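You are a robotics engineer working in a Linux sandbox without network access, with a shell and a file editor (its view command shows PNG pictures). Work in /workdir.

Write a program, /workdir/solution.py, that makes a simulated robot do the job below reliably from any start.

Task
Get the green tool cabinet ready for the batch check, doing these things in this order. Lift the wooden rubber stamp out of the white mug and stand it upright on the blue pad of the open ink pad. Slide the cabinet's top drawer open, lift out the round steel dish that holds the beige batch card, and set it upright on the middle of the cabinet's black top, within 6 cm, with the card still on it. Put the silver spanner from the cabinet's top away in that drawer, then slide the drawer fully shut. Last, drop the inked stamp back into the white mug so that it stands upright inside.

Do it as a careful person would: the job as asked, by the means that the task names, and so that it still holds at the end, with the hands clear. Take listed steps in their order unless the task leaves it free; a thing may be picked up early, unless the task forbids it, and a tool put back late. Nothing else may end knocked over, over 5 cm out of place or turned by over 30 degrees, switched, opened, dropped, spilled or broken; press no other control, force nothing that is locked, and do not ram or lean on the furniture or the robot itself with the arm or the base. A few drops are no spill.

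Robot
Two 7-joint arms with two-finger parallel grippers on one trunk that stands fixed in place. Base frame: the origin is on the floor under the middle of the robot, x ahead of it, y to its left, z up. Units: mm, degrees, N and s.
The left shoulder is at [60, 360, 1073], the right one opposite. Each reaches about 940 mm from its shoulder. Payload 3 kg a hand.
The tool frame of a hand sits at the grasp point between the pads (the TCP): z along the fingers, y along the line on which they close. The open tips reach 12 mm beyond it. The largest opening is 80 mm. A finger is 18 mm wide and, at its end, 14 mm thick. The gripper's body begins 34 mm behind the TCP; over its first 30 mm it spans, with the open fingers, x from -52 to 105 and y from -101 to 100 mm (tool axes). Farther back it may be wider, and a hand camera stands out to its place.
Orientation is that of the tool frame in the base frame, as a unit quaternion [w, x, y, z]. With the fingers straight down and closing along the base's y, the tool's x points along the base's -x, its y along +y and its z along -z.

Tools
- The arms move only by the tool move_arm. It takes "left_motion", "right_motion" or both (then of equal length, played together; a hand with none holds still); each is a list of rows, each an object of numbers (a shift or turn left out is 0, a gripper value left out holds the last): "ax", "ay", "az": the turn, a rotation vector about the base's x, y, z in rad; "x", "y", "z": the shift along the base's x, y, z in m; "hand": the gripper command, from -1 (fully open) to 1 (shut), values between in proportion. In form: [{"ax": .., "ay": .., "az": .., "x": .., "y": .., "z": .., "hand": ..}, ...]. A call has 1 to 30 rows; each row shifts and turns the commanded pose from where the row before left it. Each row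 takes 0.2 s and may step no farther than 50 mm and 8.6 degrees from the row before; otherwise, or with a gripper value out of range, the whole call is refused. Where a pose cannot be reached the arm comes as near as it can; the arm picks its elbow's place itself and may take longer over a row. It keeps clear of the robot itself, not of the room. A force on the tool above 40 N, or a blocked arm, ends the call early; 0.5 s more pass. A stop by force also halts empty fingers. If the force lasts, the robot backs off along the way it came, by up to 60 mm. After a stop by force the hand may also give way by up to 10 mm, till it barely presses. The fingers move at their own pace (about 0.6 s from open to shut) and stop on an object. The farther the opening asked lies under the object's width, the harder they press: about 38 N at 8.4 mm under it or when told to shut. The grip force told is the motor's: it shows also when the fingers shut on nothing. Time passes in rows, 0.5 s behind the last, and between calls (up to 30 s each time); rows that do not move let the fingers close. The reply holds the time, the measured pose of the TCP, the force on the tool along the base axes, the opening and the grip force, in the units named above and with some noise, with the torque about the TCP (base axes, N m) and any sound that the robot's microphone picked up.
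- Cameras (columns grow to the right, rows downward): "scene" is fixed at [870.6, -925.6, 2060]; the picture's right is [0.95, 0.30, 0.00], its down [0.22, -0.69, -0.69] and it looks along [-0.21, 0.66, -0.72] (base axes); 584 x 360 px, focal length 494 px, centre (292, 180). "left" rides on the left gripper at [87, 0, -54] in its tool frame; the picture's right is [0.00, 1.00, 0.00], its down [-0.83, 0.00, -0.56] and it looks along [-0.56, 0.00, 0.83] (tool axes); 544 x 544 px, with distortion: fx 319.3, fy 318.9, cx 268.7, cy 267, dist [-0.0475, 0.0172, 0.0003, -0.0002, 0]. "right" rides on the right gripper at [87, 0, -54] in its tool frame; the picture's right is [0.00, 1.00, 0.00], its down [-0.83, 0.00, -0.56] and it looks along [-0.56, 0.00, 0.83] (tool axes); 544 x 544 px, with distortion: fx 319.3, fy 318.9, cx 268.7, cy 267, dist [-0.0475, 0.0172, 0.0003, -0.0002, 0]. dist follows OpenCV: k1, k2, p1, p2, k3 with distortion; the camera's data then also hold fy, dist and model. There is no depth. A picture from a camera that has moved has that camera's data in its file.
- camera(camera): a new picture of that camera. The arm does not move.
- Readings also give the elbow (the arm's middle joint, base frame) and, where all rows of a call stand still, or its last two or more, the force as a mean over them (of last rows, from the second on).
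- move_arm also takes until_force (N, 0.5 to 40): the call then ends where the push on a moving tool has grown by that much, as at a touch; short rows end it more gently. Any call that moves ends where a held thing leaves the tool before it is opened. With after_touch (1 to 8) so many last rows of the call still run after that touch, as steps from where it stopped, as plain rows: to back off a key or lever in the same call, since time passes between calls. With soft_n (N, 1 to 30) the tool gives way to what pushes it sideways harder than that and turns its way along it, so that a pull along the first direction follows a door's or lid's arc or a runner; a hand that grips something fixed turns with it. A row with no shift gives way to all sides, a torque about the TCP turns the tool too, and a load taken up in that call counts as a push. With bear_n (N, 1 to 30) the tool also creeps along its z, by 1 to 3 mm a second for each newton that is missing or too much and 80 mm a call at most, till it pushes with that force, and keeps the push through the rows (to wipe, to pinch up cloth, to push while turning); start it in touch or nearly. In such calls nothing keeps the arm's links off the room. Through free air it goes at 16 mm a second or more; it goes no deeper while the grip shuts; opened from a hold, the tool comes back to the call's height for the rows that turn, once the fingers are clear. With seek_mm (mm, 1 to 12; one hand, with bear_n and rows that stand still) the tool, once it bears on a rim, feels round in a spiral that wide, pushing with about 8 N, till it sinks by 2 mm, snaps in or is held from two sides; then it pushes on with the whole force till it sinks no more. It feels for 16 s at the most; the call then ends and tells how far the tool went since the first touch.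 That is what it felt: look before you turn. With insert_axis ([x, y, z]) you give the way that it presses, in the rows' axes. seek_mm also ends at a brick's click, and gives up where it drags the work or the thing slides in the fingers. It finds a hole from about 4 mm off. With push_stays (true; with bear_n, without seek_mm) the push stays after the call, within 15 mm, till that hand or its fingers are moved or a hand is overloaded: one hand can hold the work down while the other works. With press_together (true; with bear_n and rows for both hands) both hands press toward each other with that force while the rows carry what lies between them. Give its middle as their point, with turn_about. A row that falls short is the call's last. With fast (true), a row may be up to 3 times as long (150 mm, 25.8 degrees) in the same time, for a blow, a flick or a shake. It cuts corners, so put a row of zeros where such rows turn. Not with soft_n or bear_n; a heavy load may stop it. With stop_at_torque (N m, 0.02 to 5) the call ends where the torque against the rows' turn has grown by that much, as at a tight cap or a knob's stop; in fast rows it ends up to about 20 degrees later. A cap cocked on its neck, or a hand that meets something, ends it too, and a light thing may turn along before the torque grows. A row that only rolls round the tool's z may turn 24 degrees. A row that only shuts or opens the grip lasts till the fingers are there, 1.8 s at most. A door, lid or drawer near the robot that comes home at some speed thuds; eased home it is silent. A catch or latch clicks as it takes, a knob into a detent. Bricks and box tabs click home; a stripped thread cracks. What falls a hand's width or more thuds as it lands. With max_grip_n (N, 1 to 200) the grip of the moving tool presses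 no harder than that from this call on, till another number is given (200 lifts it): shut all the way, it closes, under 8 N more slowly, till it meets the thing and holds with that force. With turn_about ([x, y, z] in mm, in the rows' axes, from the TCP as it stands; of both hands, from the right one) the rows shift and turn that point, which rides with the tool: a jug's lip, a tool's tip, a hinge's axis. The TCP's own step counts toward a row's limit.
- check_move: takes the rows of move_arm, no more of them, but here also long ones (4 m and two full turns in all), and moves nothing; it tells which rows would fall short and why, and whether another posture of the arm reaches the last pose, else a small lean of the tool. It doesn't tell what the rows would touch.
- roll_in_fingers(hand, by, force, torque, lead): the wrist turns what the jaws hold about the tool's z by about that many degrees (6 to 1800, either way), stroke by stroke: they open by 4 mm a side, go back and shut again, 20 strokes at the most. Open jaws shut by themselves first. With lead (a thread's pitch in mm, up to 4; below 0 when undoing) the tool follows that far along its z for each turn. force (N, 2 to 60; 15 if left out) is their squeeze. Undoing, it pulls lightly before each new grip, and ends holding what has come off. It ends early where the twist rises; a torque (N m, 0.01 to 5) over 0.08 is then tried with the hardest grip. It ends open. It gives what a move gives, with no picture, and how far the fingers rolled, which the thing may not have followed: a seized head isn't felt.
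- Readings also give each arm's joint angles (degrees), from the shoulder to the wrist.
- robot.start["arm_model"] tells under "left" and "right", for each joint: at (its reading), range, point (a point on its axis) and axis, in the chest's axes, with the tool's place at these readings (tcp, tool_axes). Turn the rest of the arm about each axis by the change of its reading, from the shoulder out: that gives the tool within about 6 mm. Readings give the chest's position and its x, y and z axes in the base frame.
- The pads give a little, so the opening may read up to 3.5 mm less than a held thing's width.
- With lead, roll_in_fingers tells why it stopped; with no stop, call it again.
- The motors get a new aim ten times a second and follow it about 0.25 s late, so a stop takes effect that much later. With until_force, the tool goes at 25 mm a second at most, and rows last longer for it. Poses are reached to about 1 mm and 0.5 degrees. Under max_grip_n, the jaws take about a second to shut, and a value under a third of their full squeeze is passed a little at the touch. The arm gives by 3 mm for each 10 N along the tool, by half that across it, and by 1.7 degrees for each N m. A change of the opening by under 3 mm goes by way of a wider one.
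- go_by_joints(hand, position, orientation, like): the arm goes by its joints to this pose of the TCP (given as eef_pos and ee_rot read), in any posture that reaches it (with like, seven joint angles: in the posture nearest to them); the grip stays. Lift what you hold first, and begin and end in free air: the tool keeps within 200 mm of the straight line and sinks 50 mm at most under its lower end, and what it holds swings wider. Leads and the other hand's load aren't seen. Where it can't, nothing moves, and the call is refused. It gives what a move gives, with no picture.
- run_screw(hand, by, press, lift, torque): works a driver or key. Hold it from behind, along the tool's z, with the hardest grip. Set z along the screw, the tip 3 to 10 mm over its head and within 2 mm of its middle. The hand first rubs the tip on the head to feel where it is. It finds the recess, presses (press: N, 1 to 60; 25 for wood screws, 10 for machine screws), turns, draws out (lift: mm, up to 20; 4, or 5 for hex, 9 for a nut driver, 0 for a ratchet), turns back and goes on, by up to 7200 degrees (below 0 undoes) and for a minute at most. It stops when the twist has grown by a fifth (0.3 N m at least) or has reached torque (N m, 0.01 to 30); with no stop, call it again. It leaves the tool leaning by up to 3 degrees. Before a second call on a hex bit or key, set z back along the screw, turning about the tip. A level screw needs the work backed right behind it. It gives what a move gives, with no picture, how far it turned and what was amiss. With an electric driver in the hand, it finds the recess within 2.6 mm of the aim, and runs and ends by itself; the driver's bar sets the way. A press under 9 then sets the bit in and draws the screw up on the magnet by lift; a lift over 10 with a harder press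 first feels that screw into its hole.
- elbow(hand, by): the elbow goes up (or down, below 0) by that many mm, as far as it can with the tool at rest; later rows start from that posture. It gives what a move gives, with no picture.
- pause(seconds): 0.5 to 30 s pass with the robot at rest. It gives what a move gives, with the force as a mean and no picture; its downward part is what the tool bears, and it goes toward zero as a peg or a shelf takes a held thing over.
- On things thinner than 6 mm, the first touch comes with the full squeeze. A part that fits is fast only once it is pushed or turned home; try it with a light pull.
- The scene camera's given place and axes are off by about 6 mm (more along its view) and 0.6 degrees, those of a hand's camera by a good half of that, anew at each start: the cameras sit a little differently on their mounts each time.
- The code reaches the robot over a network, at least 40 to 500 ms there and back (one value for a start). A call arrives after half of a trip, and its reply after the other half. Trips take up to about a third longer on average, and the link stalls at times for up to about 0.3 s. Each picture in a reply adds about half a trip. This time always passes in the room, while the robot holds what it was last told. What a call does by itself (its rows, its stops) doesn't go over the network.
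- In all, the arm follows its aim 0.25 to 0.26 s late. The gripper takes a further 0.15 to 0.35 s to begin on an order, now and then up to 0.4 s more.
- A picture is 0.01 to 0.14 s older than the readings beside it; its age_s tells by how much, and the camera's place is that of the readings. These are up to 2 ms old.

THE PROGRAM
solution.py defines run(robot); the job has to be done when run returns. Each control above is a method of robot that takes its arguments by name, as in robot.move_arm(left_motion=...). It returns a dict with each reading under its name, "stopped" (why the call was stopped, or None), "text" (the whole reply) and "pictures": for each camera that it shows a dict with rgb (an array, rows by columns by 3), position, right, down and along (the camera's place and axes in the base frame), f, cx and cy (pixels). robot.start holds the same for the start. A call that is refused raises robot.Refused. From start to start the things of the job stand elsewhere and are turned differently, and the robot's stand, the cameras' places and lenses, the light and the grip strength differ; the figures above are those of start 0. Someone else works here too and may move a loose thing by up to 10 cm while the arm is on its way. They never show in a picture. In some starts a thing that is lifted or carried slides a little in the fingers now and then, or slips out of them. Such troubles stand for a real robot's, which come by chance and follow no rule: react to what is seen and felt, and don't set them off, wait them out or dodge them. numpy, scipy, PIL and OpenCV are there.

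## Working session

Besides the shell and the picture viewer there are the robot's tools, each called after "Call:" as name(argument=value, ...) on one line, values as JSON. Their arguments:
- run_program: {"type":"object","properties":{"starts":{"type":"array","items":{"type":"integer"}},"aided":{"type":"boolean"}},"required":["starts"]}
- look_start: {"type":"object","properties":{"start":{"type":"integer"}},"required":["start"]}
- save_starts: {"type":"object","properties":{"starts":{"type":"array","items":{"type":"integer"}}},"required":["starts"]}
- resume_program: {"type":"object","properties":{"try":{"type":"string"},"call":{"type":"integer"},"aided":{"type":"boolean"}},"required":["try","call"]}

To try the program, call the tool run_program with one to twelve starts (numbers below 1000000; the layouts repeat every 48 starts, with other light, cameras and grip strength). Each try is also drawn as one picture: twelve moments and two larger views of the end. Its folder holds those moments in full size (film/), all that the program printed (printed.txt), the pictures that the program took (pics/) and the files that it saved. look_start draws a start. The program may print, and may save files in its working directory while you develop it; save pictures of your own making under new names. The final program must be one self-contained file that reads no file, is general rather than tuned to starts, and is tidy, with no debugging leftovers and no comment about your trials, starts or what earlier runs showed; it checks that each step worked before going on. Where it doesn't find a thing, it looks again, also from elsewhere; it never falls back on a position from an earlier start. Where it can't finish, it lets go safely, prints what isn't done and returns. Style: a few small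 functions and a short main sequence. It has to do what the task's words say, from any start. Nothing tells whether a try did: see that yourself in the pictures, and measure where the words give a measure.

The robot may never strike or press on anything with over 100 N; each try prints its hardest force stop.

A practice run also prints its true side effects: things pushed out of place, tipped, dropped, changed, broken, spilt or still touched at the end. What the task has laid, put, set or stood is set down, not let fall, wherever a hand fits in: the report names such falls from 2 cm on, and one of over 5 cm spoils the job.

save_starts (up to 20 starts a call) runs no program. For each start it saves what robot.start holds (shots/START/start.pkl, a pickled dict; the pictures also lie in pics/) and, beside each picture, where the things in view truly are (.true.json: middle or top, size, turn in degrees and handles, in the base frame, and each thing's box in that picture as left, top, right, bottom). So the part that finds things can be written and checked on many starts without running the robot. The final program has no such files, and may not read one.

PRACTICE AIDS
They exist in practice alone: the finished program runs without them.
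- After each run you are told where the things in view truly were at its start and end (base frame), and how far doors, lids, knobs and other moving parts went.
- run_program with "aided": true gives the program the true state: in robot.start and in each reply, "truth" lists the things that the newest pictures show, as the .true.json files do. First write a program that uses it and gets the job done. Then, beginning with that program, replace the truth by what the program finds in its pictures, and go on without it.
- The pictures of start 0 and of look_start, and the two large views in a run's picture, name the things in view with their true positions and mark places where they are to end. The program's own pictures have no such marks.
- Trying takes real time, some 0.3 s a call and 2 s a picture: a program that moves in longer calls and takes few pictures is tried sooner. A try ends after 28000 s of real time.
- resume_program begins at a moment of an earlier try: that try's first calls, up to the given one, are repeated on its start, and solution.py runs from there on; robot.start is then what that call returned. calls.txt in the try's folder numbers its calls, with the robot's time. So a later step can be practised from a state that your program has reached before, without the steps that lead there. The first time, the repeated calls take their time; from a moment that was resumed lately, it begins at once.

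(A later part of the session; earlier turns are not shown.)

View /tmp/m536.png

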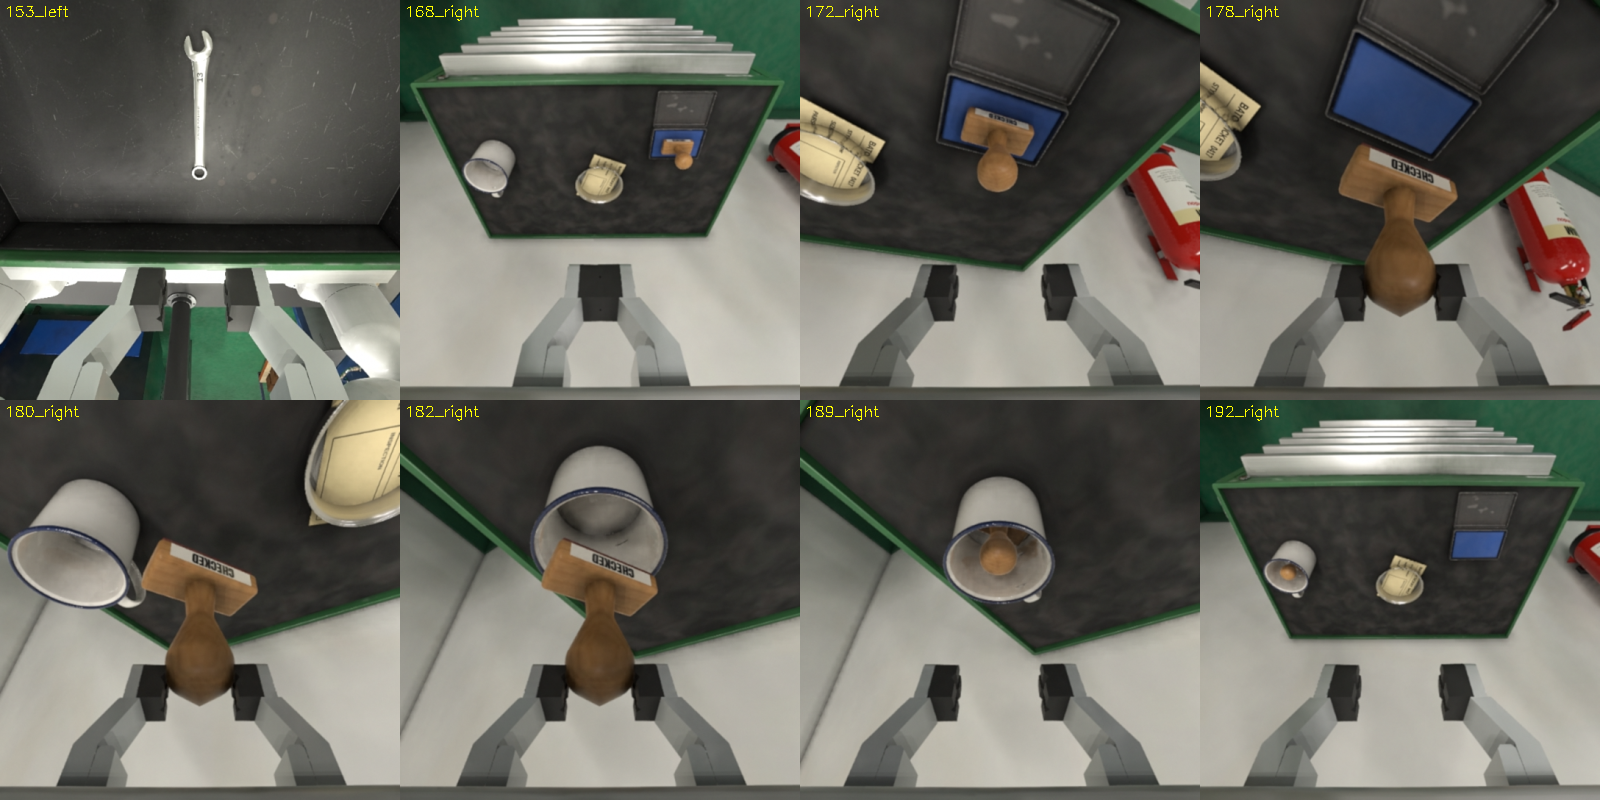

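Call:
run_program(starts=[540,541,542,543,544,545,546,547,548,549,550,551])

```text
start 540: the program ran to its end; ended at 374 s after 169 calls; force stops 0; side effects: none; picture: runs/046_start540/film.png
truly, at the start (base frame, mm): rubber stamp middle [800.0, -164.0, 1003.0], turned 0.0 degrees; ink pad top [854.0, 156.0, 974.0], turned 93.0 degrees; top tool cabinet drawer middle [769.0, 0.0, 872.0], slid to 0.0 (shut 0.0, open 375.0); tool cabinet top top [868.0, 0.0, 960.0], turned -90.0 degrees; spanner middle [673.0, -42.0, 964.0], turned -82.0 degrees; enamel mug middle [815.0, -164.0, 1000.0], turned 0.0 degrees
truly, at the end (base frame, mm): rubber stamp middle [799.0, -167.0, 1003.0], turned -31.0 degrees; ink pad top [854.0, 156.0, 974.0], turned 93.0 degrees; top tool cabinet drawer middle [769.0, 0.0, 872.0], slid to -0.0 (shut 0.0, open 375.0); steel parts dish middle [863.0, 2.0, 977.0], turned -100.0 degrees; tool cabinet top top [868.0, 0.0, 960.0], turned -90.0 degrees; enamel mug middle [814.0, -164.0, 1000.0], turned 0.0 degrees; rubber mallet middle [420.0, -778.0, 929.0], turned 85.0 degrees
truly, parts that move: top tool cabinet drawer slides from 0 (shut) to 375 (open) mm: 0 at the start, 0 to 364.4 on the way, -0 at the end; second tool cabinet drawer slides from 0 (shut) to 375 (open) mm: 0 at the start, 0 to 0 on the way, 0 at the end; third tool cabinet drawer slides from 0 (shut) to 375 (open) mm: 0 at the start, 0 to 0 on the way, 0 at the end; fourth tool cabinet drawer slides from 0 (shut) to 375 (open) mm: 0 at the start, 0 to 0 on the way, 0 at the end

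start 541: the program ran to its end; ended at 344 s after 174 calls; force stops 0; side effects: none; picture: runs/046_start541/film.png
truly, at the start (base frame, mm): rubber stamp middle [850.0, -191.0, 1003.0], turned 0.0 degrees; ink pad top [862.0, 254.0, 974.0], turned -25.0 degrees; top tool cabinet drawer middle [819.0, 50.0, 872.0], slid to 0.0 (shut 0.0, open 375.0); tool cabinet top top [918.0, 50.0, 960.0], turned -90.0 degrees; spanner middle [790.0, 46.0, 964.0], turned -63.0 degrees; enamel mug middle [865.0, -191.0, 1000.0], turned 0.0 degrees
truly, at the end (base frame, mm): rubber stamp middle [848.0, -190.0, 1003.0], turned -78.0 degrees; ink pad top [861.0, 255.0, 974.0], turned -25.0 degrees; top tool cabinet drawer middle [819.0, 50.0, 872.0], slid to -0.0 (shut 0.0, open 375.0); steel parts dish middle [921.0, 57.0, 977.0], turned -176.0 degrees; tool cabinet top top [918.0, 50.0, 960.0], turned -90.0 degrees; enamel mug middle [865.0, -191.0, 1000.0], turned 0.0 degrees; rubber mallet middle [470.0, -728.0, 929.0], turned 85.0 degrees
truly, parts that move: top tool cabinet drawer slides from 0 (shut) to 375 (open) mm: 0 at the start, 0 to 363.1 on the way, -0 at the end; second tool cabinet drawer slides from 0 (shut) to 375 (open) mm: 0 at the start, 0 to 0 on the way, 0 at the end; third tool cabinet drawer slides from 0 (shut) to 375 (open) mm: 0 at the start, 0 to 0 on the way, 0 at the end

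start 542: the program ran to its end; ended at 329 s after 157 calls; force stops 0; side effects: none; picture: runs/046_start542/film.png
truly, at the start (base frame, mm): rubber stamp middle [750.0, -199.0, 1003.0], turned 0.0 degrees; ink pad top [889.0, 229.0, 974.0], turned -178.0 degrees; top tool cabinet drawer middle [719.0, -50.0, 872.0], slid to 0.0 (shut 0.0, open 375.0); tool cabinet top top [818.0, -50.0, 960.0], turned -90.0 degrees; spanner middle [635.0, -58.0, 964.0], turned 99.0 degrees; enamel mug middle [765.0, -199.0, 1000.0], turned 0.0 degrees
truly, at the end (base frame, mm): rubber stamp middle [749.0, -199.0, 1003.0], turned 1.0 degrees; ink pad top [889.0, 229.0, 974.0], turned -178.0 degrees; top tool cabinet drawer middle [719.0, -50.0, 872.0], slid to -0.0 (shut 0.0, open 375.0); steel parts dish middle [814.0, -45.0, 977.0], turned 40.0 degrees; tool cabinet top top [818.0, -50.0, 960.0], turned -90.0 degrees; enamel mug middle [765.0, -199.0, 1000.0], turned 0.0 degrees
truly, parts that move: top tool cabinet drawer slides from 0 (shut) to 375 (open) mm: 0 at the start, 0 to 366.1 on the way, -0 at the end; second tool cabinet drawer slides from 0 (shut) to 375 (open) mm: 0 at the start, 0 to 0 on the way, 0 at the end; third tool cabinet drawer slides from 0 (shut) to 375 (open) mm: 0 at the start, 0 to 0 on the way, 0 at the end; fourth tool cabinet drawer slides from 0 (shut) to 375 (open) mm: 0 at the start, 0 to 0 on the way, 0 at the end

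start 543: the program ran to its end; ended at 339 s after 162 calls; force stops 1, the hardest at 40 N; side effects: none; picture: runs/046_start543/film.png
truly, at the start (base frame, mm): rubber stamp middle [776.0, -150.0, 1003.0], turned 0.0 degrees; ink pad top [938.0, 318.0, 974.0], turned 114.0 degrees; top tool cabinet drawer middle [719.0, 50.0, 872.0], slid to 0.0 (shut 0.0, open 375.0); tool cabinet top top [818.0, 50.0, 960.0], turned -90.0 degrees; spanner middle [647.0, 0.0, 964.0], turned -110.0 degrees; enamel mug middle [791.0, -150.0, 1000.0], turned 0.0 degrees
truly, at the end (base frame, mm): rubber stamp middle [776.0, -150.0, 1003.0], turned 0.0 degrees; ink pad top [938.0, 318.0, 974.0], turned 114.0 degrees; top tool cabinet drawer middle [719.0, 50.0, 872.0], slid to -0.0 (shut 0.0, open 375.0); steel parts dish middle [814.0, 52.0, 977.0], turned 40.0 degrees; tool cabinet top top [818.0, 50.0, 960.0], turned -90.0 degrees; enamel mug middle [791.0, -150.0, 1000.0], turned 0.0 degrees; rubber mallet middle [370.0, -728.0, 929.0], turned 85.0 degrees
truly, parts that move: top tool cabinet drawer slides from 0 (shut) to 375 (open) mm: 0 at the start, 0 to 368.3 on the way, -0 at the end; second tool cabinet drawer slides from 0 (shut) to 375 (open) mm: 0 at the start, 0 to 0 on the way, 0 at the end; third tool cabinet drawer slides from 0 (shut) to 375 (open) mm: 0 at the start, 0 to 0 on the way, 0 at the end; fourth tool cabinet drawer slides from 0 (shut) to 375 (open) mm: 0 at the start, 0 to 0 on the way, 0 at the end

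start 544: the program ran to its end; ended at 344 s after 159 calls; force stops 0; side effects: none; picture: runs/046_start544/film.png
truly, at the start (base frame, mm): rubber stamp middle [750.0, -118.0, 1003.0], turned 0.0 degrees; ink pad top [859.0, 206.0, 974.0], turned -36.0 degrees; top tool cabinet drawer middle [719.0, 0.0, 872.0], slid to 0.0 (shut 0.0, open 375.0); tool cabinet top top [818.0, 0.0, 960.0], turned -90.0 degrees; spanner middle [679.0, 219.0, 964.0], turned -154.0 degrees; enamel mug middle [765.0, -118.0, 1000.0], turned 0.0 degrees
truly, at the end (base frame, mm): rubber stamp middle [752.0, -116.0, 1003.0], turned -27.0 degrees; ink pad top [858.0, 206.0, 974.0], turned -36.0 degrees; top tool cabinet drawer middle [719.0, 0.0, 872.0], slid to -0.0 (shut 0.0, open 375.0); steel parts dish middle [819.0, 5.0, 977.0], turned 20.0 degrees; tool cabinet top top [818.0, 0.0, 960.0], turned -90.0 degrees; enamel mug middle [766.0, -118.0, 1000.0], turned 0.0 degrees
truly, parts that move: top tool cabinet drawer slides from 0 (shut) to 375 (open) mm: 0 at the start, 0 to 360.5 on the way, -0 at the end; second tool cabinet drawer slides from 0 (shut) to 375 (open) mm: 0 at the start, 0 to 0 on the way, 0 at the end; third tool cabinet drawer slides from 0 (shut) to 375 (open) mm: 0 at the start, 0 to 0 on the way, 0 at the end; fourth tool cabinet drawer slides from 0 (shut) to 375 (open) mm: 0 at the start, 0 to 0 on the way, 0 at the end

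start 545: the program ran to its end; ended at 342 s after 133 calls; force stops 0; side effects: none; picture: runs/046_start545/film.png
truly, at the start (base frame, mm): rubber stamp middle [714.0, -200.0, 1003.0], turned 0.0 degrees; ink pad top [718.0, 246.0, 974.0], turned -101.0 degrees; top tool cabinet drawer middle [719.0, 0.0, 872.0], slid to 0.0 (shut 0.0, open 375.0); tool cabinet top top [818.0, 0.0, 960.0], turned -90.0 degrees; spanner middle [637.0, -9.0, 964.0], turned -109.0 degrees; enamel mug middle [729.0, -200.0, 1000.0], turned 0.0 degrees; ink pad middle [754.0, 239.0, 968.0], turned -101.0 degrees
truly, at the end (base frame, mm): rubber stamp middle [714.0, -200.0, 1003.0], turned 102.0 degrees; ink pad top [718.0, 246.0, 974.0], turned -101.0 degrees; top tool cabinet drawer middle [719.0, 0.0, 872.0], slid to -0.0 (shut 0.0, open 375.0); steel parts dish middle [815.0, -3.0, 977.0], turned 37.0 degrees; tool cabinet top top [818.0, 0.0, 960.0], turned -90.0 degrees; enamel mug middle [729.0, -201.0, 1000.0], turned 0.0 degrees
truly, parts that move: top tool cabinet drawer slides from 0 (shut) to 375 (open) mm: 0 at the start, 0 to 363.4 on the way, -0 at the end; second tool cabinet drawer slides from 0 (shut) to 375 (open) mm: 0 at the start, 0 to 0 on the way, 0 at the end; third tool cabinet drawer slides from 0 (shut) to 375 (open) mm: 0 at the start, 0 to 0 on the way, 0 at the end; fourth tool cabinet drawer slides from 0 (shut) to 375 (open) mm: 0 at the start, 0 to 0 on the way, 0 at the end

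start 546: the program ran to its end; ended at 341 s after 168 calls; force stops 1, the hardest at 40 N; side effects: none; picture: runs/046_start546/film.png
truly, at the start (base frame, mm): rubber stamp middle [747.0, -200.0, 1003.0], turned 0.0 degrees; ink pad top [817.0, 153.0, 974.0], turned -79.0 degrees; top tool cabinet drawer middle [769.0, 0.0, 872.0], slid to 0.0 (shut 0.0, open 375.0); tool cabinet top top [868.0, 0.0, 960.0], turned -90.0 degrees; spanner middle [667.0, -30.0, 964.0], turned 90.0 degrees; enamel mug middle [762.0, -200.0, 1000.0], turned 0.0 degrees
truly, at the end (base frame, mm): rubber stamp middle [750.0, -200.0, 1003.0], turned -1.0 degrees; ink pad top [817.0, 153.0, 974.0], turned -79.0 degrees; top tool cabinet drawer middle [769.0, 0.0, 872.0], slid to -0.0 (shut 0.0, open 375.0); steel parts dish middle [867.0, 0.0, 977.0], turned -158.0 degrees; tool cabinet top top [868.0, 0.0, 960.0], turned -90.0 degrees; enamel mug middle [762.0, -200.0, 1000.0], turned 0.0 degrees; rubber mallet middle [420.0, -778.0, 929.0], turned 85.0 degrees
truly, parts that move: top tool cabinet drawer slides from 0 (shut) to 375 (open) mm: 0 at the start, 0 to 364.5 on the way, -0 at the end; second tool cabinet drawer slides from 0 (shut) to 375 (open) mm: 0 at the start, 0 to 0 on the way, 0 at the end; third tool cabinet drawer slides from 0 (shut) to 375 (open) mm: 0 at the start, 0 to 0 on the way, 0 at the end; fourth tool cabinet drawer slides from 0 (shut) to 375 (open) mm: 0 at the start, 0 to 0 on the way, 0 at the end

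start 547: the program ran to its end; ended at 453 s after 196 calls; force stops 0; side effects: none; picture: runs/046_start547/film.png
truly, at the start (base frame, mm): rubber stamp middle [791.0, 340.0, 1003.0], turned 45.0 degrees; ink pad top [706.0, 738.0, 974.0], turned 117.0 degrees; top tool cabinet drawer middle [685.0, 402.0, 872.0], slid to 0.0 (shut 0.0, open 375.0); tool cabinet top top [755.0, 472.0, 960.0], turned -45.0 degrees; spanner middle [668.0, 527.0, 964.0], turned 41.0 degrees; enamel mug middle [802.0, 351.0, 1000.0], turned 45.0 degrees
truly, at the end (base frame, mm): rubber stamp middle [792.0, 341.0, 1003.0], turned -89.0 degrees; ink pad top [704.0, 738.0, 974.0], turned 116.0 degrees; top tool cabinet drawer middle [685.0, 402.0, 872.0], slid to -0.0 (shut 0.0, open 375.0); steel parts dish middle [755.0, 474.0, 977.0], turned 45.0 degrees; tool cabinet top top [755.0, 472.0, 960.0], turned -45.0 degrees; enamel mug middle [803.0, 351.0, 1000.0], turned 45.0 degrees
truly, parts that move: top tool cabinet drawer slides from 0 (shut) to 375 (open) mm: 0 at the start, 0 to 365.6 on the way, -0 at the end; second tool cabinet drawer slides from 0 (shut) to 375 (open) mm: 0 at the start, 0 to 0 on the way, 0 at the end; third tool cabinet drawer slides from 0 (shut) to 375 (open) mm: 0 at the start, 0 to 0 on the way, 0 at the end; fourth tool cabinet drawer slides from 0 (shut) to 375 (open) mm: 0 at the start, 0 to 0 on the way, 0 at the end

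start 548: the program ran to its end; ended at 415 s after 195 calls; force stops 0; side effects: none; picture: runs/046_start548/film.png
truly, at the start (base frame, mm): rubber stamp middle [898.0, -50.0, 1003.0], turned 45.0 degrees; ink pad top [815.0, 305.0, 974.0], turned 101.0 degrees; top tool cabinet drawer middle [756.0, 49.0, 872.0], slid to 0.0 (shut 0.0, open 375.0); tool cabinet top top [826.0, 119.0, 960.0], turned -45.0 degrees; spanner middle [583.0, 160.0, 964.0], turned 121.0 degrees; enamel mug middle [909.0, -39.0, 1000.0], turned 45.0 degrees; ink pad middle [780.0, 298.0, 968.0], turned 101.0 degrees
truly, at the end (base frame, mm): rubber stamp middle [899.0, -46.0, 1003.0], turned -1.0 degrees; ink pad top [815.0, 305.0, 974.0], turned 101.0 degrees; top tool cabinet drawer middle [756.0, 49.0, 872.0], slid to -0.0 (shut 0.0, open 375.0); steel parts dish middle [825.0, 122.0, 977.0], turned 64.0 degrees; tool cabinet top top [826.0, 119.0, 960.0], turned -45.0 degrees; enamel mug middle [907.0, -35.0, 1000.0], turned 46.0 degrees
truly, parts that move: top tool cabinet drawer slides from 0 (shut) to 375 (open) mm: 0 at the start, 0 to 360 on the way, -0 at the end; second tool cabinet drawer slides from 0 (shut) to 375 (open) mm: 0 at the start, 0 to 0 on the way, 0 at the end; third tool cabinet drawer slides from 0 (shut) to 375 (open) mm: 0 at the start, 0 to 0 on the way, 0 at the end; fourth tool cabinet drawer slides from 0 (shut) to 375 (open) mm: 0 at the start, 0 to 0 on the way, 0 at the end

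start 549: the program ran to its end; ended at 364 s after 157 calls; force stops 0; side effects: none; picture: runs/046_start549/film.png
truly, at the start (base frame, mm): rubber stamp middle [744.0, -250.0, 1003.0], turned 0.0 degrees; ink pad top [933.0, 94.0, 974.0], turned 28.0 degrees; top tool cabinet drawer middle [769.0, -50.0, 872.0], slid to 0.0 (shut 0.0, open 375.0); tool cabinet top top [868.0, -50.0, 960.0], turned -90.0 degrees; spanner middle [736.0, 36.0, 964.0], turned -85.0 degrees; enamel mug middle [759.0, -250.0, 1000.0], turned 0.0 degrees; ink pad middle [916.0, 126.0, 968.0], turned 28.0 degrees
truly, at the end (base frame, mm): rubber stamp middle [940.0, 18.0, 981.0], turned 8.0 degrees; ink pad top [933.0, 94.0, 974.0], turned 28.0 degrees; top tool cabinet drawer middle [769.0, -50.0, 872.0], slid to -0.0 (shut 0.0, open 375.0); steel parts dish middle [867.0, -51.0, 977.0], turned 101.0 degrees; tool cabinet top top [868.0, -50.0, 960.0], turned -90.0 degrees; enamel mug middle [760.0, -250.0, 1000.0], turned 0.0 degrees
truly, parts that move: top tool cabinet drawer slides from 0 (shut) to 375 (open) mm: 0 at the start, 0 to 365.9 on the way, -0 at the end; second tool cabinet drawer slides from 0 (shut) to 375 (open) mm: 0 at the start, 0 to 0 on the way, 0 at the end; third tool cabinet drawer slides from 0 (shut) to 375 (open) mm: 0 at the start, 0 to 0 on the way, 0 at the end; fourth tool cabinet drawer slides from 0 (shut) to 375 (open) mm: 0 at the start, 0 to 0 on the way, 0 at the end
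Stopped: I can't get the stamp to its place. Not done: put the stamp back in the mug

start 550: the program ran to its end; ended at 280 s after 117 calls; force stops 0; side effects: none; picture: runs/046_start550/film.png
truly, at the start (base frame, mm): rubber stamp middle [820.0, 312.0, 1003.0], turned 45.0 degrees; ink pad top [606.0, 658.0, 974.0], turned -114.0 degrees; top tool cabinet drawer middle [685.0, 402.0, 872.0], slid to 0.0 (shut 0.0, open 375.0); tool cabinet top top [755.0, 472.0, 960.0], turned -45.0 degrees; spanner middle [639.0, 412.0, 964.0], turned 153.0 degrees; enamel mug middle [830.0, 322.0, 1000.0], turned 45.0 degrees
truly, at the end (base frame, mm): rubber stamp middle [819.0, 311.0, 1003.0], turned 43.0 degrees; ink pad top [607.0, 658.0, 974.0], turned -114.0 degrees; top tool cabinet drawer middle [685.0, 402.0, 872.0], slid to -0.0 (shut 0.0, open 375.0); steel parts dish middle [753.0, 475.0, 977.0], turned 45.0 degrees; tool cabinet top top [755.0, 472.0, 960.0], turned -45.0 degrees; enamel mug middle [830.0, 322.0, 1000.0], turned 45.0 degrees; ink pad middle [639.0, 644.0, 968.0], turned -114.0 degrees
truly, parts that move: top tool cabinet drawer slides from 0 (shut) to 375 (open) mm: 0 at the start, 0 to 366.7 on the way, -0 at the end; second tool cabinet drawer slides from 0 (shut) to 375 (open) mm: 0 at the start, 0 to 0 on the way, 0 at the end; third tool cabinet drawer slides from 0 (shut) to 375 (open) mm: 0 at the start, 0 to 0 on the way, 0 at the end; fourth tool cabinet drawer slides from 0 (shut) to 375 (open) mm: 0 at the start, 0 to 0 on the way, 0 at the end

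start 551: the program ran to its end; ended at 159 s after 80 calls; force stops 0; side effects: none; picture: runs/046_start551/film.png
truly, at the start (base frame, mm): rubber stamp middle [670.0, 316.0, 1003.0], turned 45.0 degrees; ink pad top [521.0, 701.0, 974.0], turned 33.0 degrees; top tool cabinet drawer middle [544.0, 473.0, 872.0], slid to 0.0 (shut 0.0, open 375.0); tool cabinet top top [614.0, 543.0, 960.0], turned -45.0 degrees; spanner middle [407.0, 552.0, 964.0], turned 146.0 degrees; enamel mug middle [680.0, 327.0, 1000.0], turned 45.0 degrees
truly, at the end (base frame, mm): rubber stamp middle [521.0, 701.0, 1013.0], turned 33.0 degrees; ink pad top [522.0, 702.0, 974.0], turned 33.0 degrees; top tool cabinet drawer middle [424.0, 354.0, 872.0], slid to 169.1 (shut 0.0, open 375.0); tool cabinet top top [614.0, 543.0, 960.0], turned -45.0 degrees; spanner middle [407.0, 552.0, 964.0], turned 146.0 degrees; top tool cabinet drawer inside top [488.0, 417.0, 852.0], turned -45.0 degrees; enamel mug middle [680.0, 327.0, 1000.0], turned 45.0 degrees; ink pad middle [502.0, 732.0, 968.0], turned 33.0 degrees
truly, parts that move: top tool cabinet drawer slides from 0 (shut) to 375 (open) mm: 0 at the start, 0 to 169.1 on the way, 169.1 at the end; second tool cabinet drawer slides from 0 (shut) to 375 (open) mm: 0 at the start, 0 to 0 on the way, 0 at the end; third tool cabinet drawer slides from 0 (shut) to 375 (open) mm: 0 at the start, 0 to 0 on the way, 0 at the end; fourth tool cabinet drawer slides from 0 (shut) to 375 (open) mm: 0 at the start, 0 to 0 on the way, 0 at the end
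Stopped: I can't find the dish. Not done: set the dish on the middle of the top; put the spanner in the drawer; shut the drawer; put the stamp back in the mug
```

```bash
cd /workdir; tail -60 runs/046_start549/calls.txt | cut -c1-220; ls runs/046_start549/pics/*.png | tail -16
```

```text
98 217.3 s move_arm
99 219.7 s go_by_joints
100 221.2 s move_arm
101 221.5 s camera
102 224.3 s move_arm
103 226.9 s move_arm
104 228.3 s move_arm
105 231.1 s move_arm
106 232.5 s move_arm
107 233.6 s move_arm
108 234.9 s move_arm
109 238.4 s go_by_joints
110 238.7 s camera
111 244.8 s move_arm
112 248.1 s go_by_joints
113 249.6 s move_arm
114 249.9 s camera
115 252.9 s move_arm
116 255.5 s move_arm
117 256.9 s move_arm
118 259.3 s move_arm
119 259.6 s camera
120 263.5 s move_arm
121 263.9 s camera
122 266.2 s move_arm
123 272.3 s move_arm
124 273.7 s move_arm
125 276.6 s move_arm
126 277.6 s move_arm
127 277.9 s camera
128 279.8 s move_arm
129 284.1 s go_by_joints
130 285.3 s move_arm
131 288.3 s move_arm
132 291.1 s move_arm
133 298.0 s move_arm
134 304.8 s move_arm
135 311.2 s move_arm
136 313.4 s move_arm
137 315.0 s move_arm
138 319.2 s go_by_joints
139 322.1 s go_by_joints
140 322.4 s camera
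141 329.6 s go_by_joints
142 331.0 s move_arm
143 335.0 s go_by_joints
144 336.1 s move_arm
145 336.4 s camera
146 340.2 s move_arm
147 342.8 s move_arm
148 344.7 s move_arm
149 346.1 s move_arm
150 347.5 s move_arm
151 349.5 s move_arm
152 350.9 s move_arm
153 351.8 s move_arm
154 353.6 s move_arm
155 358.4 s go_by_joints
156 358.6 s camera
157 363.7 s go_by_joints
runs/046_start549/pics/064_left.png
runs/046_start549/pics/071_left.png
runs/046_start549/pics/101_right.png
runs/046_start549/pics/106_right.png
runs/046_start549/pics/112_right.png
runs/046_start549/pics/114_right.png
runs/046_start549/pics/122_right.png
runs/046_start549/pics/129_left.png
runs/046_start549/pics/139_left.png
runs/046_start549/pics/144_left.png
runs/046_start549/pics/150_left.png
runs/046_start549/pics/152_left.png
runs/046_start549/pics/159_left.png
runs/046_start549/pics/175_right.png
runs/046_start549/pics/180_left.png
runs/046_start549/pics/193_left.png
```

View /workdir/runs/046_start549/film.png

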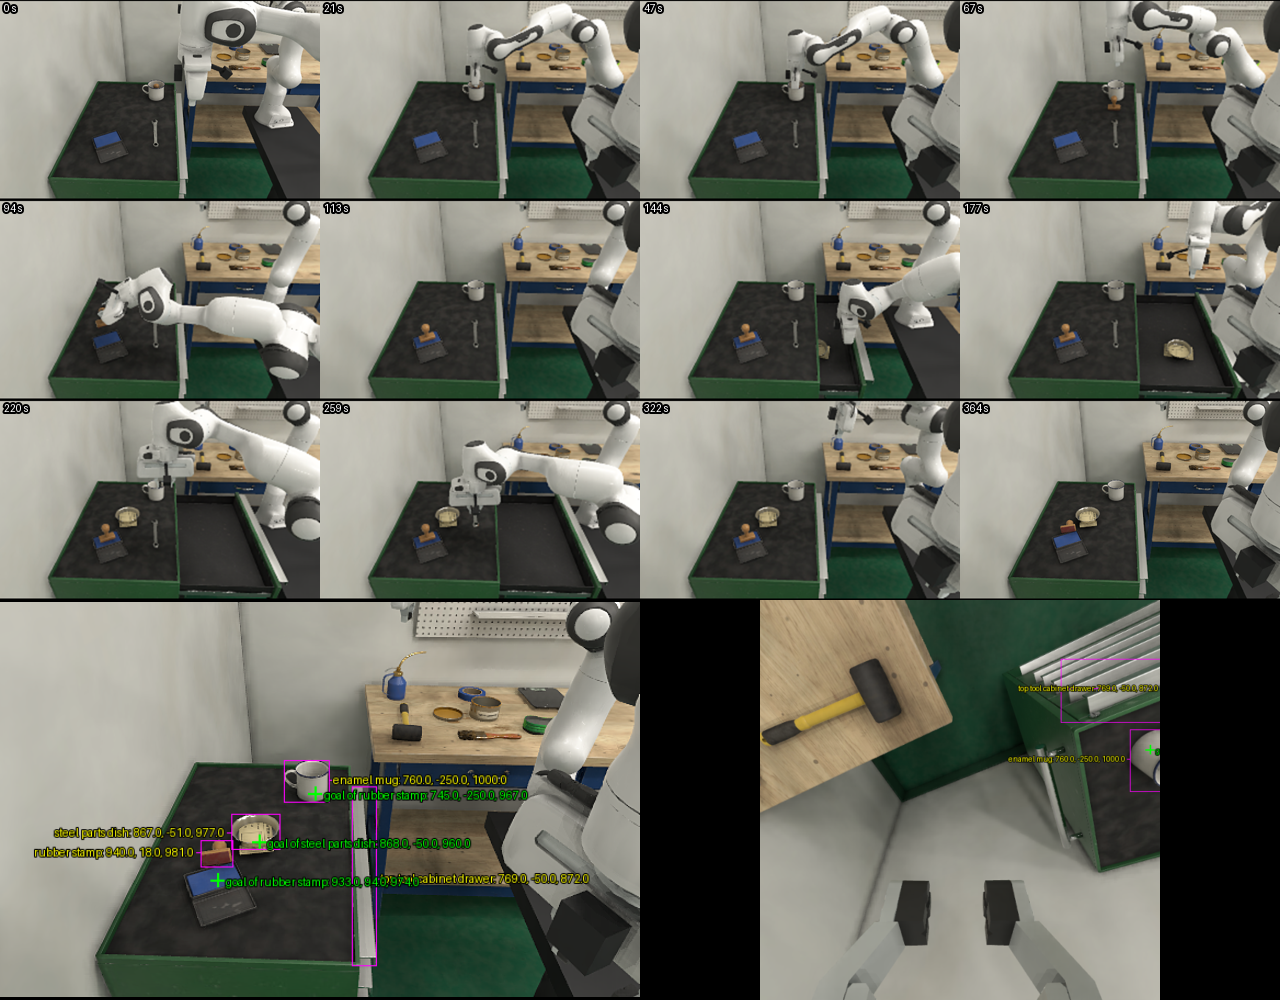

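```bash
cd /workdir && wc -l src/* && cat src/e_job.py
```

```text
  109 src/a_head.py
  388 src/b_eyes.py
  186 src/c_arm.py
  276 src/d_plan.py
  336 src/e_job.py
 1295 total

# ---------------------------------------------------------------------------------------- doing

class Job:
    """The robot's two arms at work on the cabinet."""

    def __init__(self, robot):
        self.robot, self.room = robot, Room()
        self.eyes = Eyes(robot, self.room)
        self.arms = [Arm(robot, name, self.eyes.cabinet) for name in ("left", "right")]

    def make_way_for(self, arm):
        for other in self.arms:
            if other is not arm:
                other.park()

    def stand_clear(self):
        """Set down whatever is still in a hand, and take both hands away."""
        for arm in self.arms:
            if arm.holds() > 0.5:
                arm.ease_to(raised(arm.aim, FLOOR), 3)
                arm.grip(40)
            arm.park()

    def lookouts(self, target):
        """Send one hand after another to one place after another from which it sees a point."""
        for azimuth, arm in product((0, 55, -55), sorted(self.arms, key=lambda arm: np.linalg.norm(arm.shoulder - target))):
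            self.make_way_for(arm)
            if arm.fly(arm.lookout(target, azimuth)):
                yield arm

    def locate_cabinet(self):
        if not any(self.eyes.align(arm.name) for arm in self.lookouts(np.array([-30, 0, TOP]))):
            raise Failed("I can't make out the cabinet")
        for arm in self.arms:
            arm.refer_to(self.eyes.cabinet)

    def look(self, arm, *wanted):
        """Whether a hand's camera sees all the wanted things from where it is."""
        return set(wanted) <= self.eyes.survey(self.eyes.view(arm.name), *wanted)

    def find(self, *names, near=(-30, 0, TOP)):
        """Look afresh for the things: first near a point, then all over the top and the open drawer."""
        missing, drawer = set(names), [(FACE - self.room.drawer / 2, y, FLOOR) for y in (-150, 150)]
        for target in [near, (0, -200, TOP), (0, 200, TOP)] + (drawer if self.room.drawer > 50 else []):
            for arm in islice(self.lookouts(np.array(target, float)), 3):
                missing -= self.eyes.survey(self.eyes.view(arm.name), *missing)
                if not missing:
                    return
        raise Failed("I can't find the " + " and the ".join(missing))

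    def way(self, arm, name, pose, grip):
        """The hand's poses from a thing's place up to its carrying height, and on to where it sees that place."""
        tools = [shifted(pose @ grip, by) for by in self.room.ways(name, pose[None])[0]]
        back = 100 + 60 * max(tools[0][2, 0], 0)
        view = raised(shifted(tools[2], -back * tools[0][:3, 2]), tools[3][2, 3] + 15)
        return [tools[0], *map(arm.within_reach, tools[1:]), arm.off_the_wall(view)]

    def look_from(self, arm, view, name):
        """Whether a thing shows from a pose of the hand, or else from farther off."""
        farther = shifted(view, (self.room.things[name] - view @ at(z=220))[:3, 3])
        farther = arm.off_the_wall(raised(farther, max(farther[2, 3], view[2, 3] + 20)))
        return any(arm.move(pose) and self.look(arm, name) for pose in (view, farther))

    def holding(self, arm, name):
        low, high = self.room.kind(name).width
        return low < arm.holds() < high

    def pick(self, arm, name, grip, missed):
        """Take a thing up; False if it wasn't where expected or didn't come along."""
        kind, things, expected = self.room.kind(name), self.room.things, self.room.things[name]
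        view = self.way(arm, name, expected, grip)[-1]
        self.make_way_for(arm)
        arm.grip(kind.opening)
        if arm.fly(raised(view, HIGH)) and self.look_from(arm, view, name):
            if change(things[name], expected) > 16:
                return False
            *way, view = self.way(arm, name, things[name], grip)
            above = arm.within_reach(raised(way[2], way[3][2, 3]))
            if (arm.move(above, way[2], way[1], step=25) and arm.straddle(way[0], kind.opening)
                    and arm.grip(0) and self.holding(arm, name)):
                arm.move(*way[1:], step=20)
                if self.holding(arm, name):
                    return True
            else:
                missed.append(way[0])
            self.let_go(arm, name)
        else:
            missed.append(expected @ grip)
        self.find(name, near=expected[:3, 3])
        return False

    def let_go(self, arm, name):
        arm.grip(self.room.kind(name).opening - 2)
        arm.move(arm.within_reach(raised(arm.aim, max(arm.aim[2, 3], 1100))), step=25)

    def carry(self, arm, name, goal):
        arm.glide(goal, self.room.via(name, arm.aim[:3, 3], goal[:3, 3]))
        return self.holding(arm, name)

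    def regrip(self, arm, name, grip, *wanted):
        """Look with a thing in the hand; returns the grip as it is now, and whether the wanted things showed."""
        view, pose = self.eyes.view(arm.name), arm.pose() @ np.linalg.inv(grip)
        if name == "stamp":
            pose = self.eyes.stamp_in_hand(view, pose)
            self.eyes.fit_mouth(view, pose)
        return np.linalg.inv(pose) @ arm.pose(), set(wanted) <= self.eyes.survey(view, *wanted, **{name: pose})

    def bring_over(self, arm, name, grip, goals, marks):
        """Carry the held thing over the best goal, looking on the way for the things that mark it; returns the way
        down and the grip, or None if the thing is lost, the marks don't show or no goal can be reached."""
        heights, looking = [0, 70, 140], ()
        for left in range(6, -1, -1):
            grip, seen = self.regrip(arm, name, grip, *looking)
            looking = marks = () if looking and seen else marks
            worth, poses = self.room.best_goals(arm, name, grip[None], goals())
            if worth[0] < -100 or marks and not heights:
                return None
            *_, above, view = way = self.way(arm, name, poses[0], grip)
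            if marks:
                aside = 100 * view[:3, 1] * np.sign((arm.aim / 2 - view)[:2, 3] @ view[:2, 1] + 1e-6)
                above = arm.off_the_wall(arm.in_the_open(shifted(view, aside + [0, 0, heights.pop(0)])))
            elif change(above, arm.aim) < 20 or not left:
                return way, grip
            if not self.carry(arm, name, above):
                return None

    def set_down(self, arm, name, way, grip):
        """Lower the held thing to its place; unless it has met something too early, let go and look at it."""
        goal, _, near, above, view = way
        place, approach = goal @ np.linalg.inv(grip), [raised(above, min(above[2, 3], goal[2, 3] + 110))]
        beyond = 2 if FLOOR + 5 < place[2, 3] < RAIL else 12
        if self.room.in_mug(place):
            *approach, near = (shifted(near, [0, 0, z]) for z in (4, -3, -4))   # to take up the arm's play first
            goal, beyond = shifted(goal, [0, 0, 14]), 0     # any lower, the fingers could catch under the mug's lip
        if arm.move(above, *approach, step=25):
            early = arm.ease_to(shifted(goal, [0, 0, -beyond]), 3, near) - beyond
            log("early", early)
            if early < self.room.kind(name).sag and self.holding(arm, name):
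                pose = arm.pose() @ np.linalg.inv(grip)
                self.let_go(arm, name)
                self.room.things[name] = pose
                if not self.look_from(arm, view, name):
                    self.find(name, near=pose[:3, 3])
                return True
        if self.holding(arm, name):
            arm.move(raised(arm.aim, above[2, 3]), above, step=20)
        return False

    def put(self, arm, name, grip, goals, marks):
        """Set the held thing down at the best of the goals, or else on a free place; False if it fell."""
        for aims, signs in [(goals, marks)] * 3 + [(lambda: self.room.spare(self.arms, name), ())] * 2:
            over = self.bring_over(arm, name, grip, aims, signs)
            if over and self.set_down(arm, name, *over):
                return True
            if not self.holding(arm, name):
                break
        else:
            arm.ease_to(raised(arm.aim, FLOOR), 3)
        self.let_go(arm, name)
        self.find(name, *marks, near=(*arm.aim[:2, 3], TOP))
        return False

    def loosen(self, name):
        """Slide a thing that the fingers can't get round to where they can; False if there is no way."""
        room = self.room
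        if room.roomy(self.arms, name) or room.kind(name) is KINDS["stamp"]:
            return False
        for nudge in room.hooks() if name == "dish" else room.nudges(self.arms, name):
            if self.shove(*nudge, room.obstacles([name])):
                self.find(name, near=room.things[name][:3, 3])
                return True
        return False

    def bring(self, name, goals, done, *marks):
        """Set a thing down at one of the goals, even if it has fallen there; if need be, first stand it up,
        slide it clear or set it down halfway."""
        room, missed, nudges, laid, halfway = self.room, [], 0, True, False
        for _ in range(20):
            if laid and done():
                return
            aims, signs = (goals, marks) if upright(room.things[name]) else (lambda: room.standing(self.arms), ())
            worth, arm, grip = room.plan(self.arms, name, aims(), missed)
            log("plan", name, round(worth, 1), arm and arm.name, upright(room.things[name]))
            if worth < 10 and nudges < 5 and self.loosen(name):
                nudges += 1
                continue
            stops = room.halfway(self.arms, name, aims()) if arm and worth < (-50 if halfway and laid else 8) else None
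            detour = stops and room.plan(self.arms, name, stops, missed)
            halfway = bool(detour) and detour[0] > worth + 6
            if halfway:
                log("plan relay", name, round(detour[0], 1), detour[1] and detour[1].name)
                (worth, arm, grip), aims, signs = detour, lambda: stops, ()
            if worth < -100:
                break
            laid = self.pick(arm, name, grip, missed) and self.put(arm, name, grip, aims, signs)
            if laid:
                missed.clear()
        if not done():
            raise Failed(f"I can't get the {name} to its place")

    def shove(self, starts, costs, by, solids):
        """Set the shut fingers down at the easiest of the poses and slide them; returns how far they went."""
        tools, plans = np.array([shifted(starts, t * by) for t in (0, 0.5, 1)]), []
        for arm, other in (self.arms, self.arms[::-1]):
            free = np.minimum(clearance(arm.body(tools), solids + self.room.surfaces() + [cylinder(other.shoulder, 170, 0, 1500)]),
                              clearance(placed(tools, HAND), [cylinder(arm.shoulder, 130, 0, 1500)]))
            ease = np.minimum(arm.slack(tools), 3 * free).min(0).clip(None, 60)
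            plans += [(room - cost, arm, start) for room, cost, start in np.broadcast(ease, costs, range(len(starts)))
                      if room > 0 and cost < 100]
        way = unit(by)
        for worth, arm, index in sorted(plans, key=lambda plan: -plan[0])[:4]:
            start = starts[index]
            log("shove", worth, arm.name, start[:3, 3], start[:3, 2], by)
            self.make_way_for(arm)
            if not arm.fly(raised(start, HIGH)):
                continue
            arm.grip(0)
            if arm.move(shifted(start, [0, 0, 30]), step=25) and arm.ease_to(start, 4) < 6:
                arm.move(shifted(start, by - 25 * way), shifted(start, by), step=(5, 2), until_force=14)
                went = (arm.pose() - start)[:3, 3] @ way
                arm.move(shifted(arm.aim, -8 * way), shifted(arm.aim, -8 * way + [0, 0, 130]), step=25)
                return went
            arm.move(shifted(start, [0, 0, 130]))
        return 0

    def widest(self):
        """How far the drawer can come out before it meets the foot of an arm."""
        widest = TRAVEL
        for x, y, _ in (arm.shoulder for arm in self.arms):
            aside = max(abs(y) - 313, 0)
            if aside < 85:
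                widest = min(widest, LIP - x - np.sqrt(85 ** 2 - aside ** 2))
        return widest - 7 * (200 < widest < TRAVEL)

    def pull_ways(self, out):
        """Arms and poses for drawing the shut drawer out: level fingers that pinch the pull."""
        def strain(choice):
            arm, y, azimuth = choice
            wrists = [[LIP - x - 207, y - 3.5 * azimuth, PULL] - arm.shoulder for x in (0, out)]
            return max(abs(np.linalg.norm(wrists, axis=1) - 480)) + 5 * abs(azimuth)

        for arm, y, azimuth in sorted(product(self.arms, range(-250, 251, 50), (0, -15, 15)), key=strain)[:30]:
            roll = 90 if arm.shoulder[1] > y else -90
            way = [at(LIP + x, y, PULL + z) @ hand_down(azimuth, lean, roll) for x, z, lean in
                   [(-45, 200, 45), (-30, 0, 90), (3, 0, 90), (3 - out, 0, 90), (-25 - out, 0, 90), (-25 - out, 200, 45)]]
            if arm.can_move(*way):
                log("pull", arm.name, y, azimuth)
                yield arm, way

    def pull_drawer(self, out):
        self.make_way_for(None)
        for arm, (above, before, start, end, behind, away) in self.pull_ways(out):
            arm.grip(50)
            if arm.move(above, before) and arm.ease_to(start, 5) < 6 and 20 < arm.grip(0) < 28:
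                start = arm.pose()
                arm.move(end, step=18)
                self.room.slide(start[0, 3] - arm.pose()[0, 3])
            arm.grip(50)
            back = arm.aim[:3, 3] - end[:3, 3]
            arm.move(shifted(behind, back), shifted(away, back))
            log("drawer", self.room.drawer)
            if self.room.drawer > out - 15:
                return
            arm.park()
        raise Failed("the drawer doesn't come out")

    def shove_drawer(self, to):
        """Slide the drawer with shut fingers: behind its front to open it, on its pull to shut it."""
        room = self.room
        way, touch, lean = (-1, INSIDE_FRONT + 9, 0) if to > room.drawer else (1, LIP - 15, 22)
        for _ in range(3):
            starts = np.array([at(touch - room.drawer - 15 * way, y, PULL + lean / 3 - 2) @ hand_down(0, lean, roll)
                               for y, roll in grid(range(-240, 241, 40), (0, 180))])
            length = abs(to - room.drawer) + (15 if to else 25)
            went = self.shove(starts, abs(starts[:, 1, 3]) / 20, np.array([way * length, 0, 0]), room.bulk())
            room.slide(room.drawer - way * max(went - 15, 0))
            log("drawer", room.drawer)
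            if abs(room.drawer - to) < 8:
                return
        raise Failed("the drawer doesn't slide all the way")


def ink_stamp(job):
    room = job.room
    job.locate_cabinet()
    job.find("mug", "stamp", "pad", "spanner")
    job.bring("stamp", room.on_pad, room.stamp_on_pad, "pad")


def open_drawer(job):
    job.pull_drawer(min(AJAR, job.widest()))
    if job.widest() > job.room.drawer + 8:
        job.shove_drawer(job.widest())


def centre_dish(job):
    job.bring("dish", job.room.on_middle, lambda: gap(job.room.things["dish"], at(z=TOP)) < 52)


def move_dish(job):
    job.find("dish", near=(FACE - job.room.drawer / 2, 0, FLOOR))
    centre_dish(job)


def stow_spanner(job):
    job.bring("spanner", job.room.into_drawer, lambda: job.room.things["spanner"][2, 3] < RAIL)


def shut_drawer(job):
    job.shove_drawer(0)
    del job.room.things["spanner"]


def return_stamp(job):
    for _ in range(2):
        job.find("mug", "stamp", "dish")
        centre_dish(job)
        job.bring("stamp", job.room.into_mug, job.room.stamp_in_mug, "mug")


STEPS = [("stand the stamp on the ink pad", ink_stamp), ("open the top drawer", open_drawer),
         ("set the dish on the middle of the top", move_dish), ("put the spanner in the drawer", stow_spanner),
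         ("shut the drawer", shut_drawer), ("put the stamp back in the mug", return_stamp)]


def run(robot):
    job, left = Job(robot), list(STEPS)
    try:
        while left:
            left[0][1](job)
            left.pop(0)
    except (Failed, robot.Refused) as why:
        print(f"Stopped: {why}. Not done:", "; ".join(name for name, _ in left))
    job.stand_clear()
```

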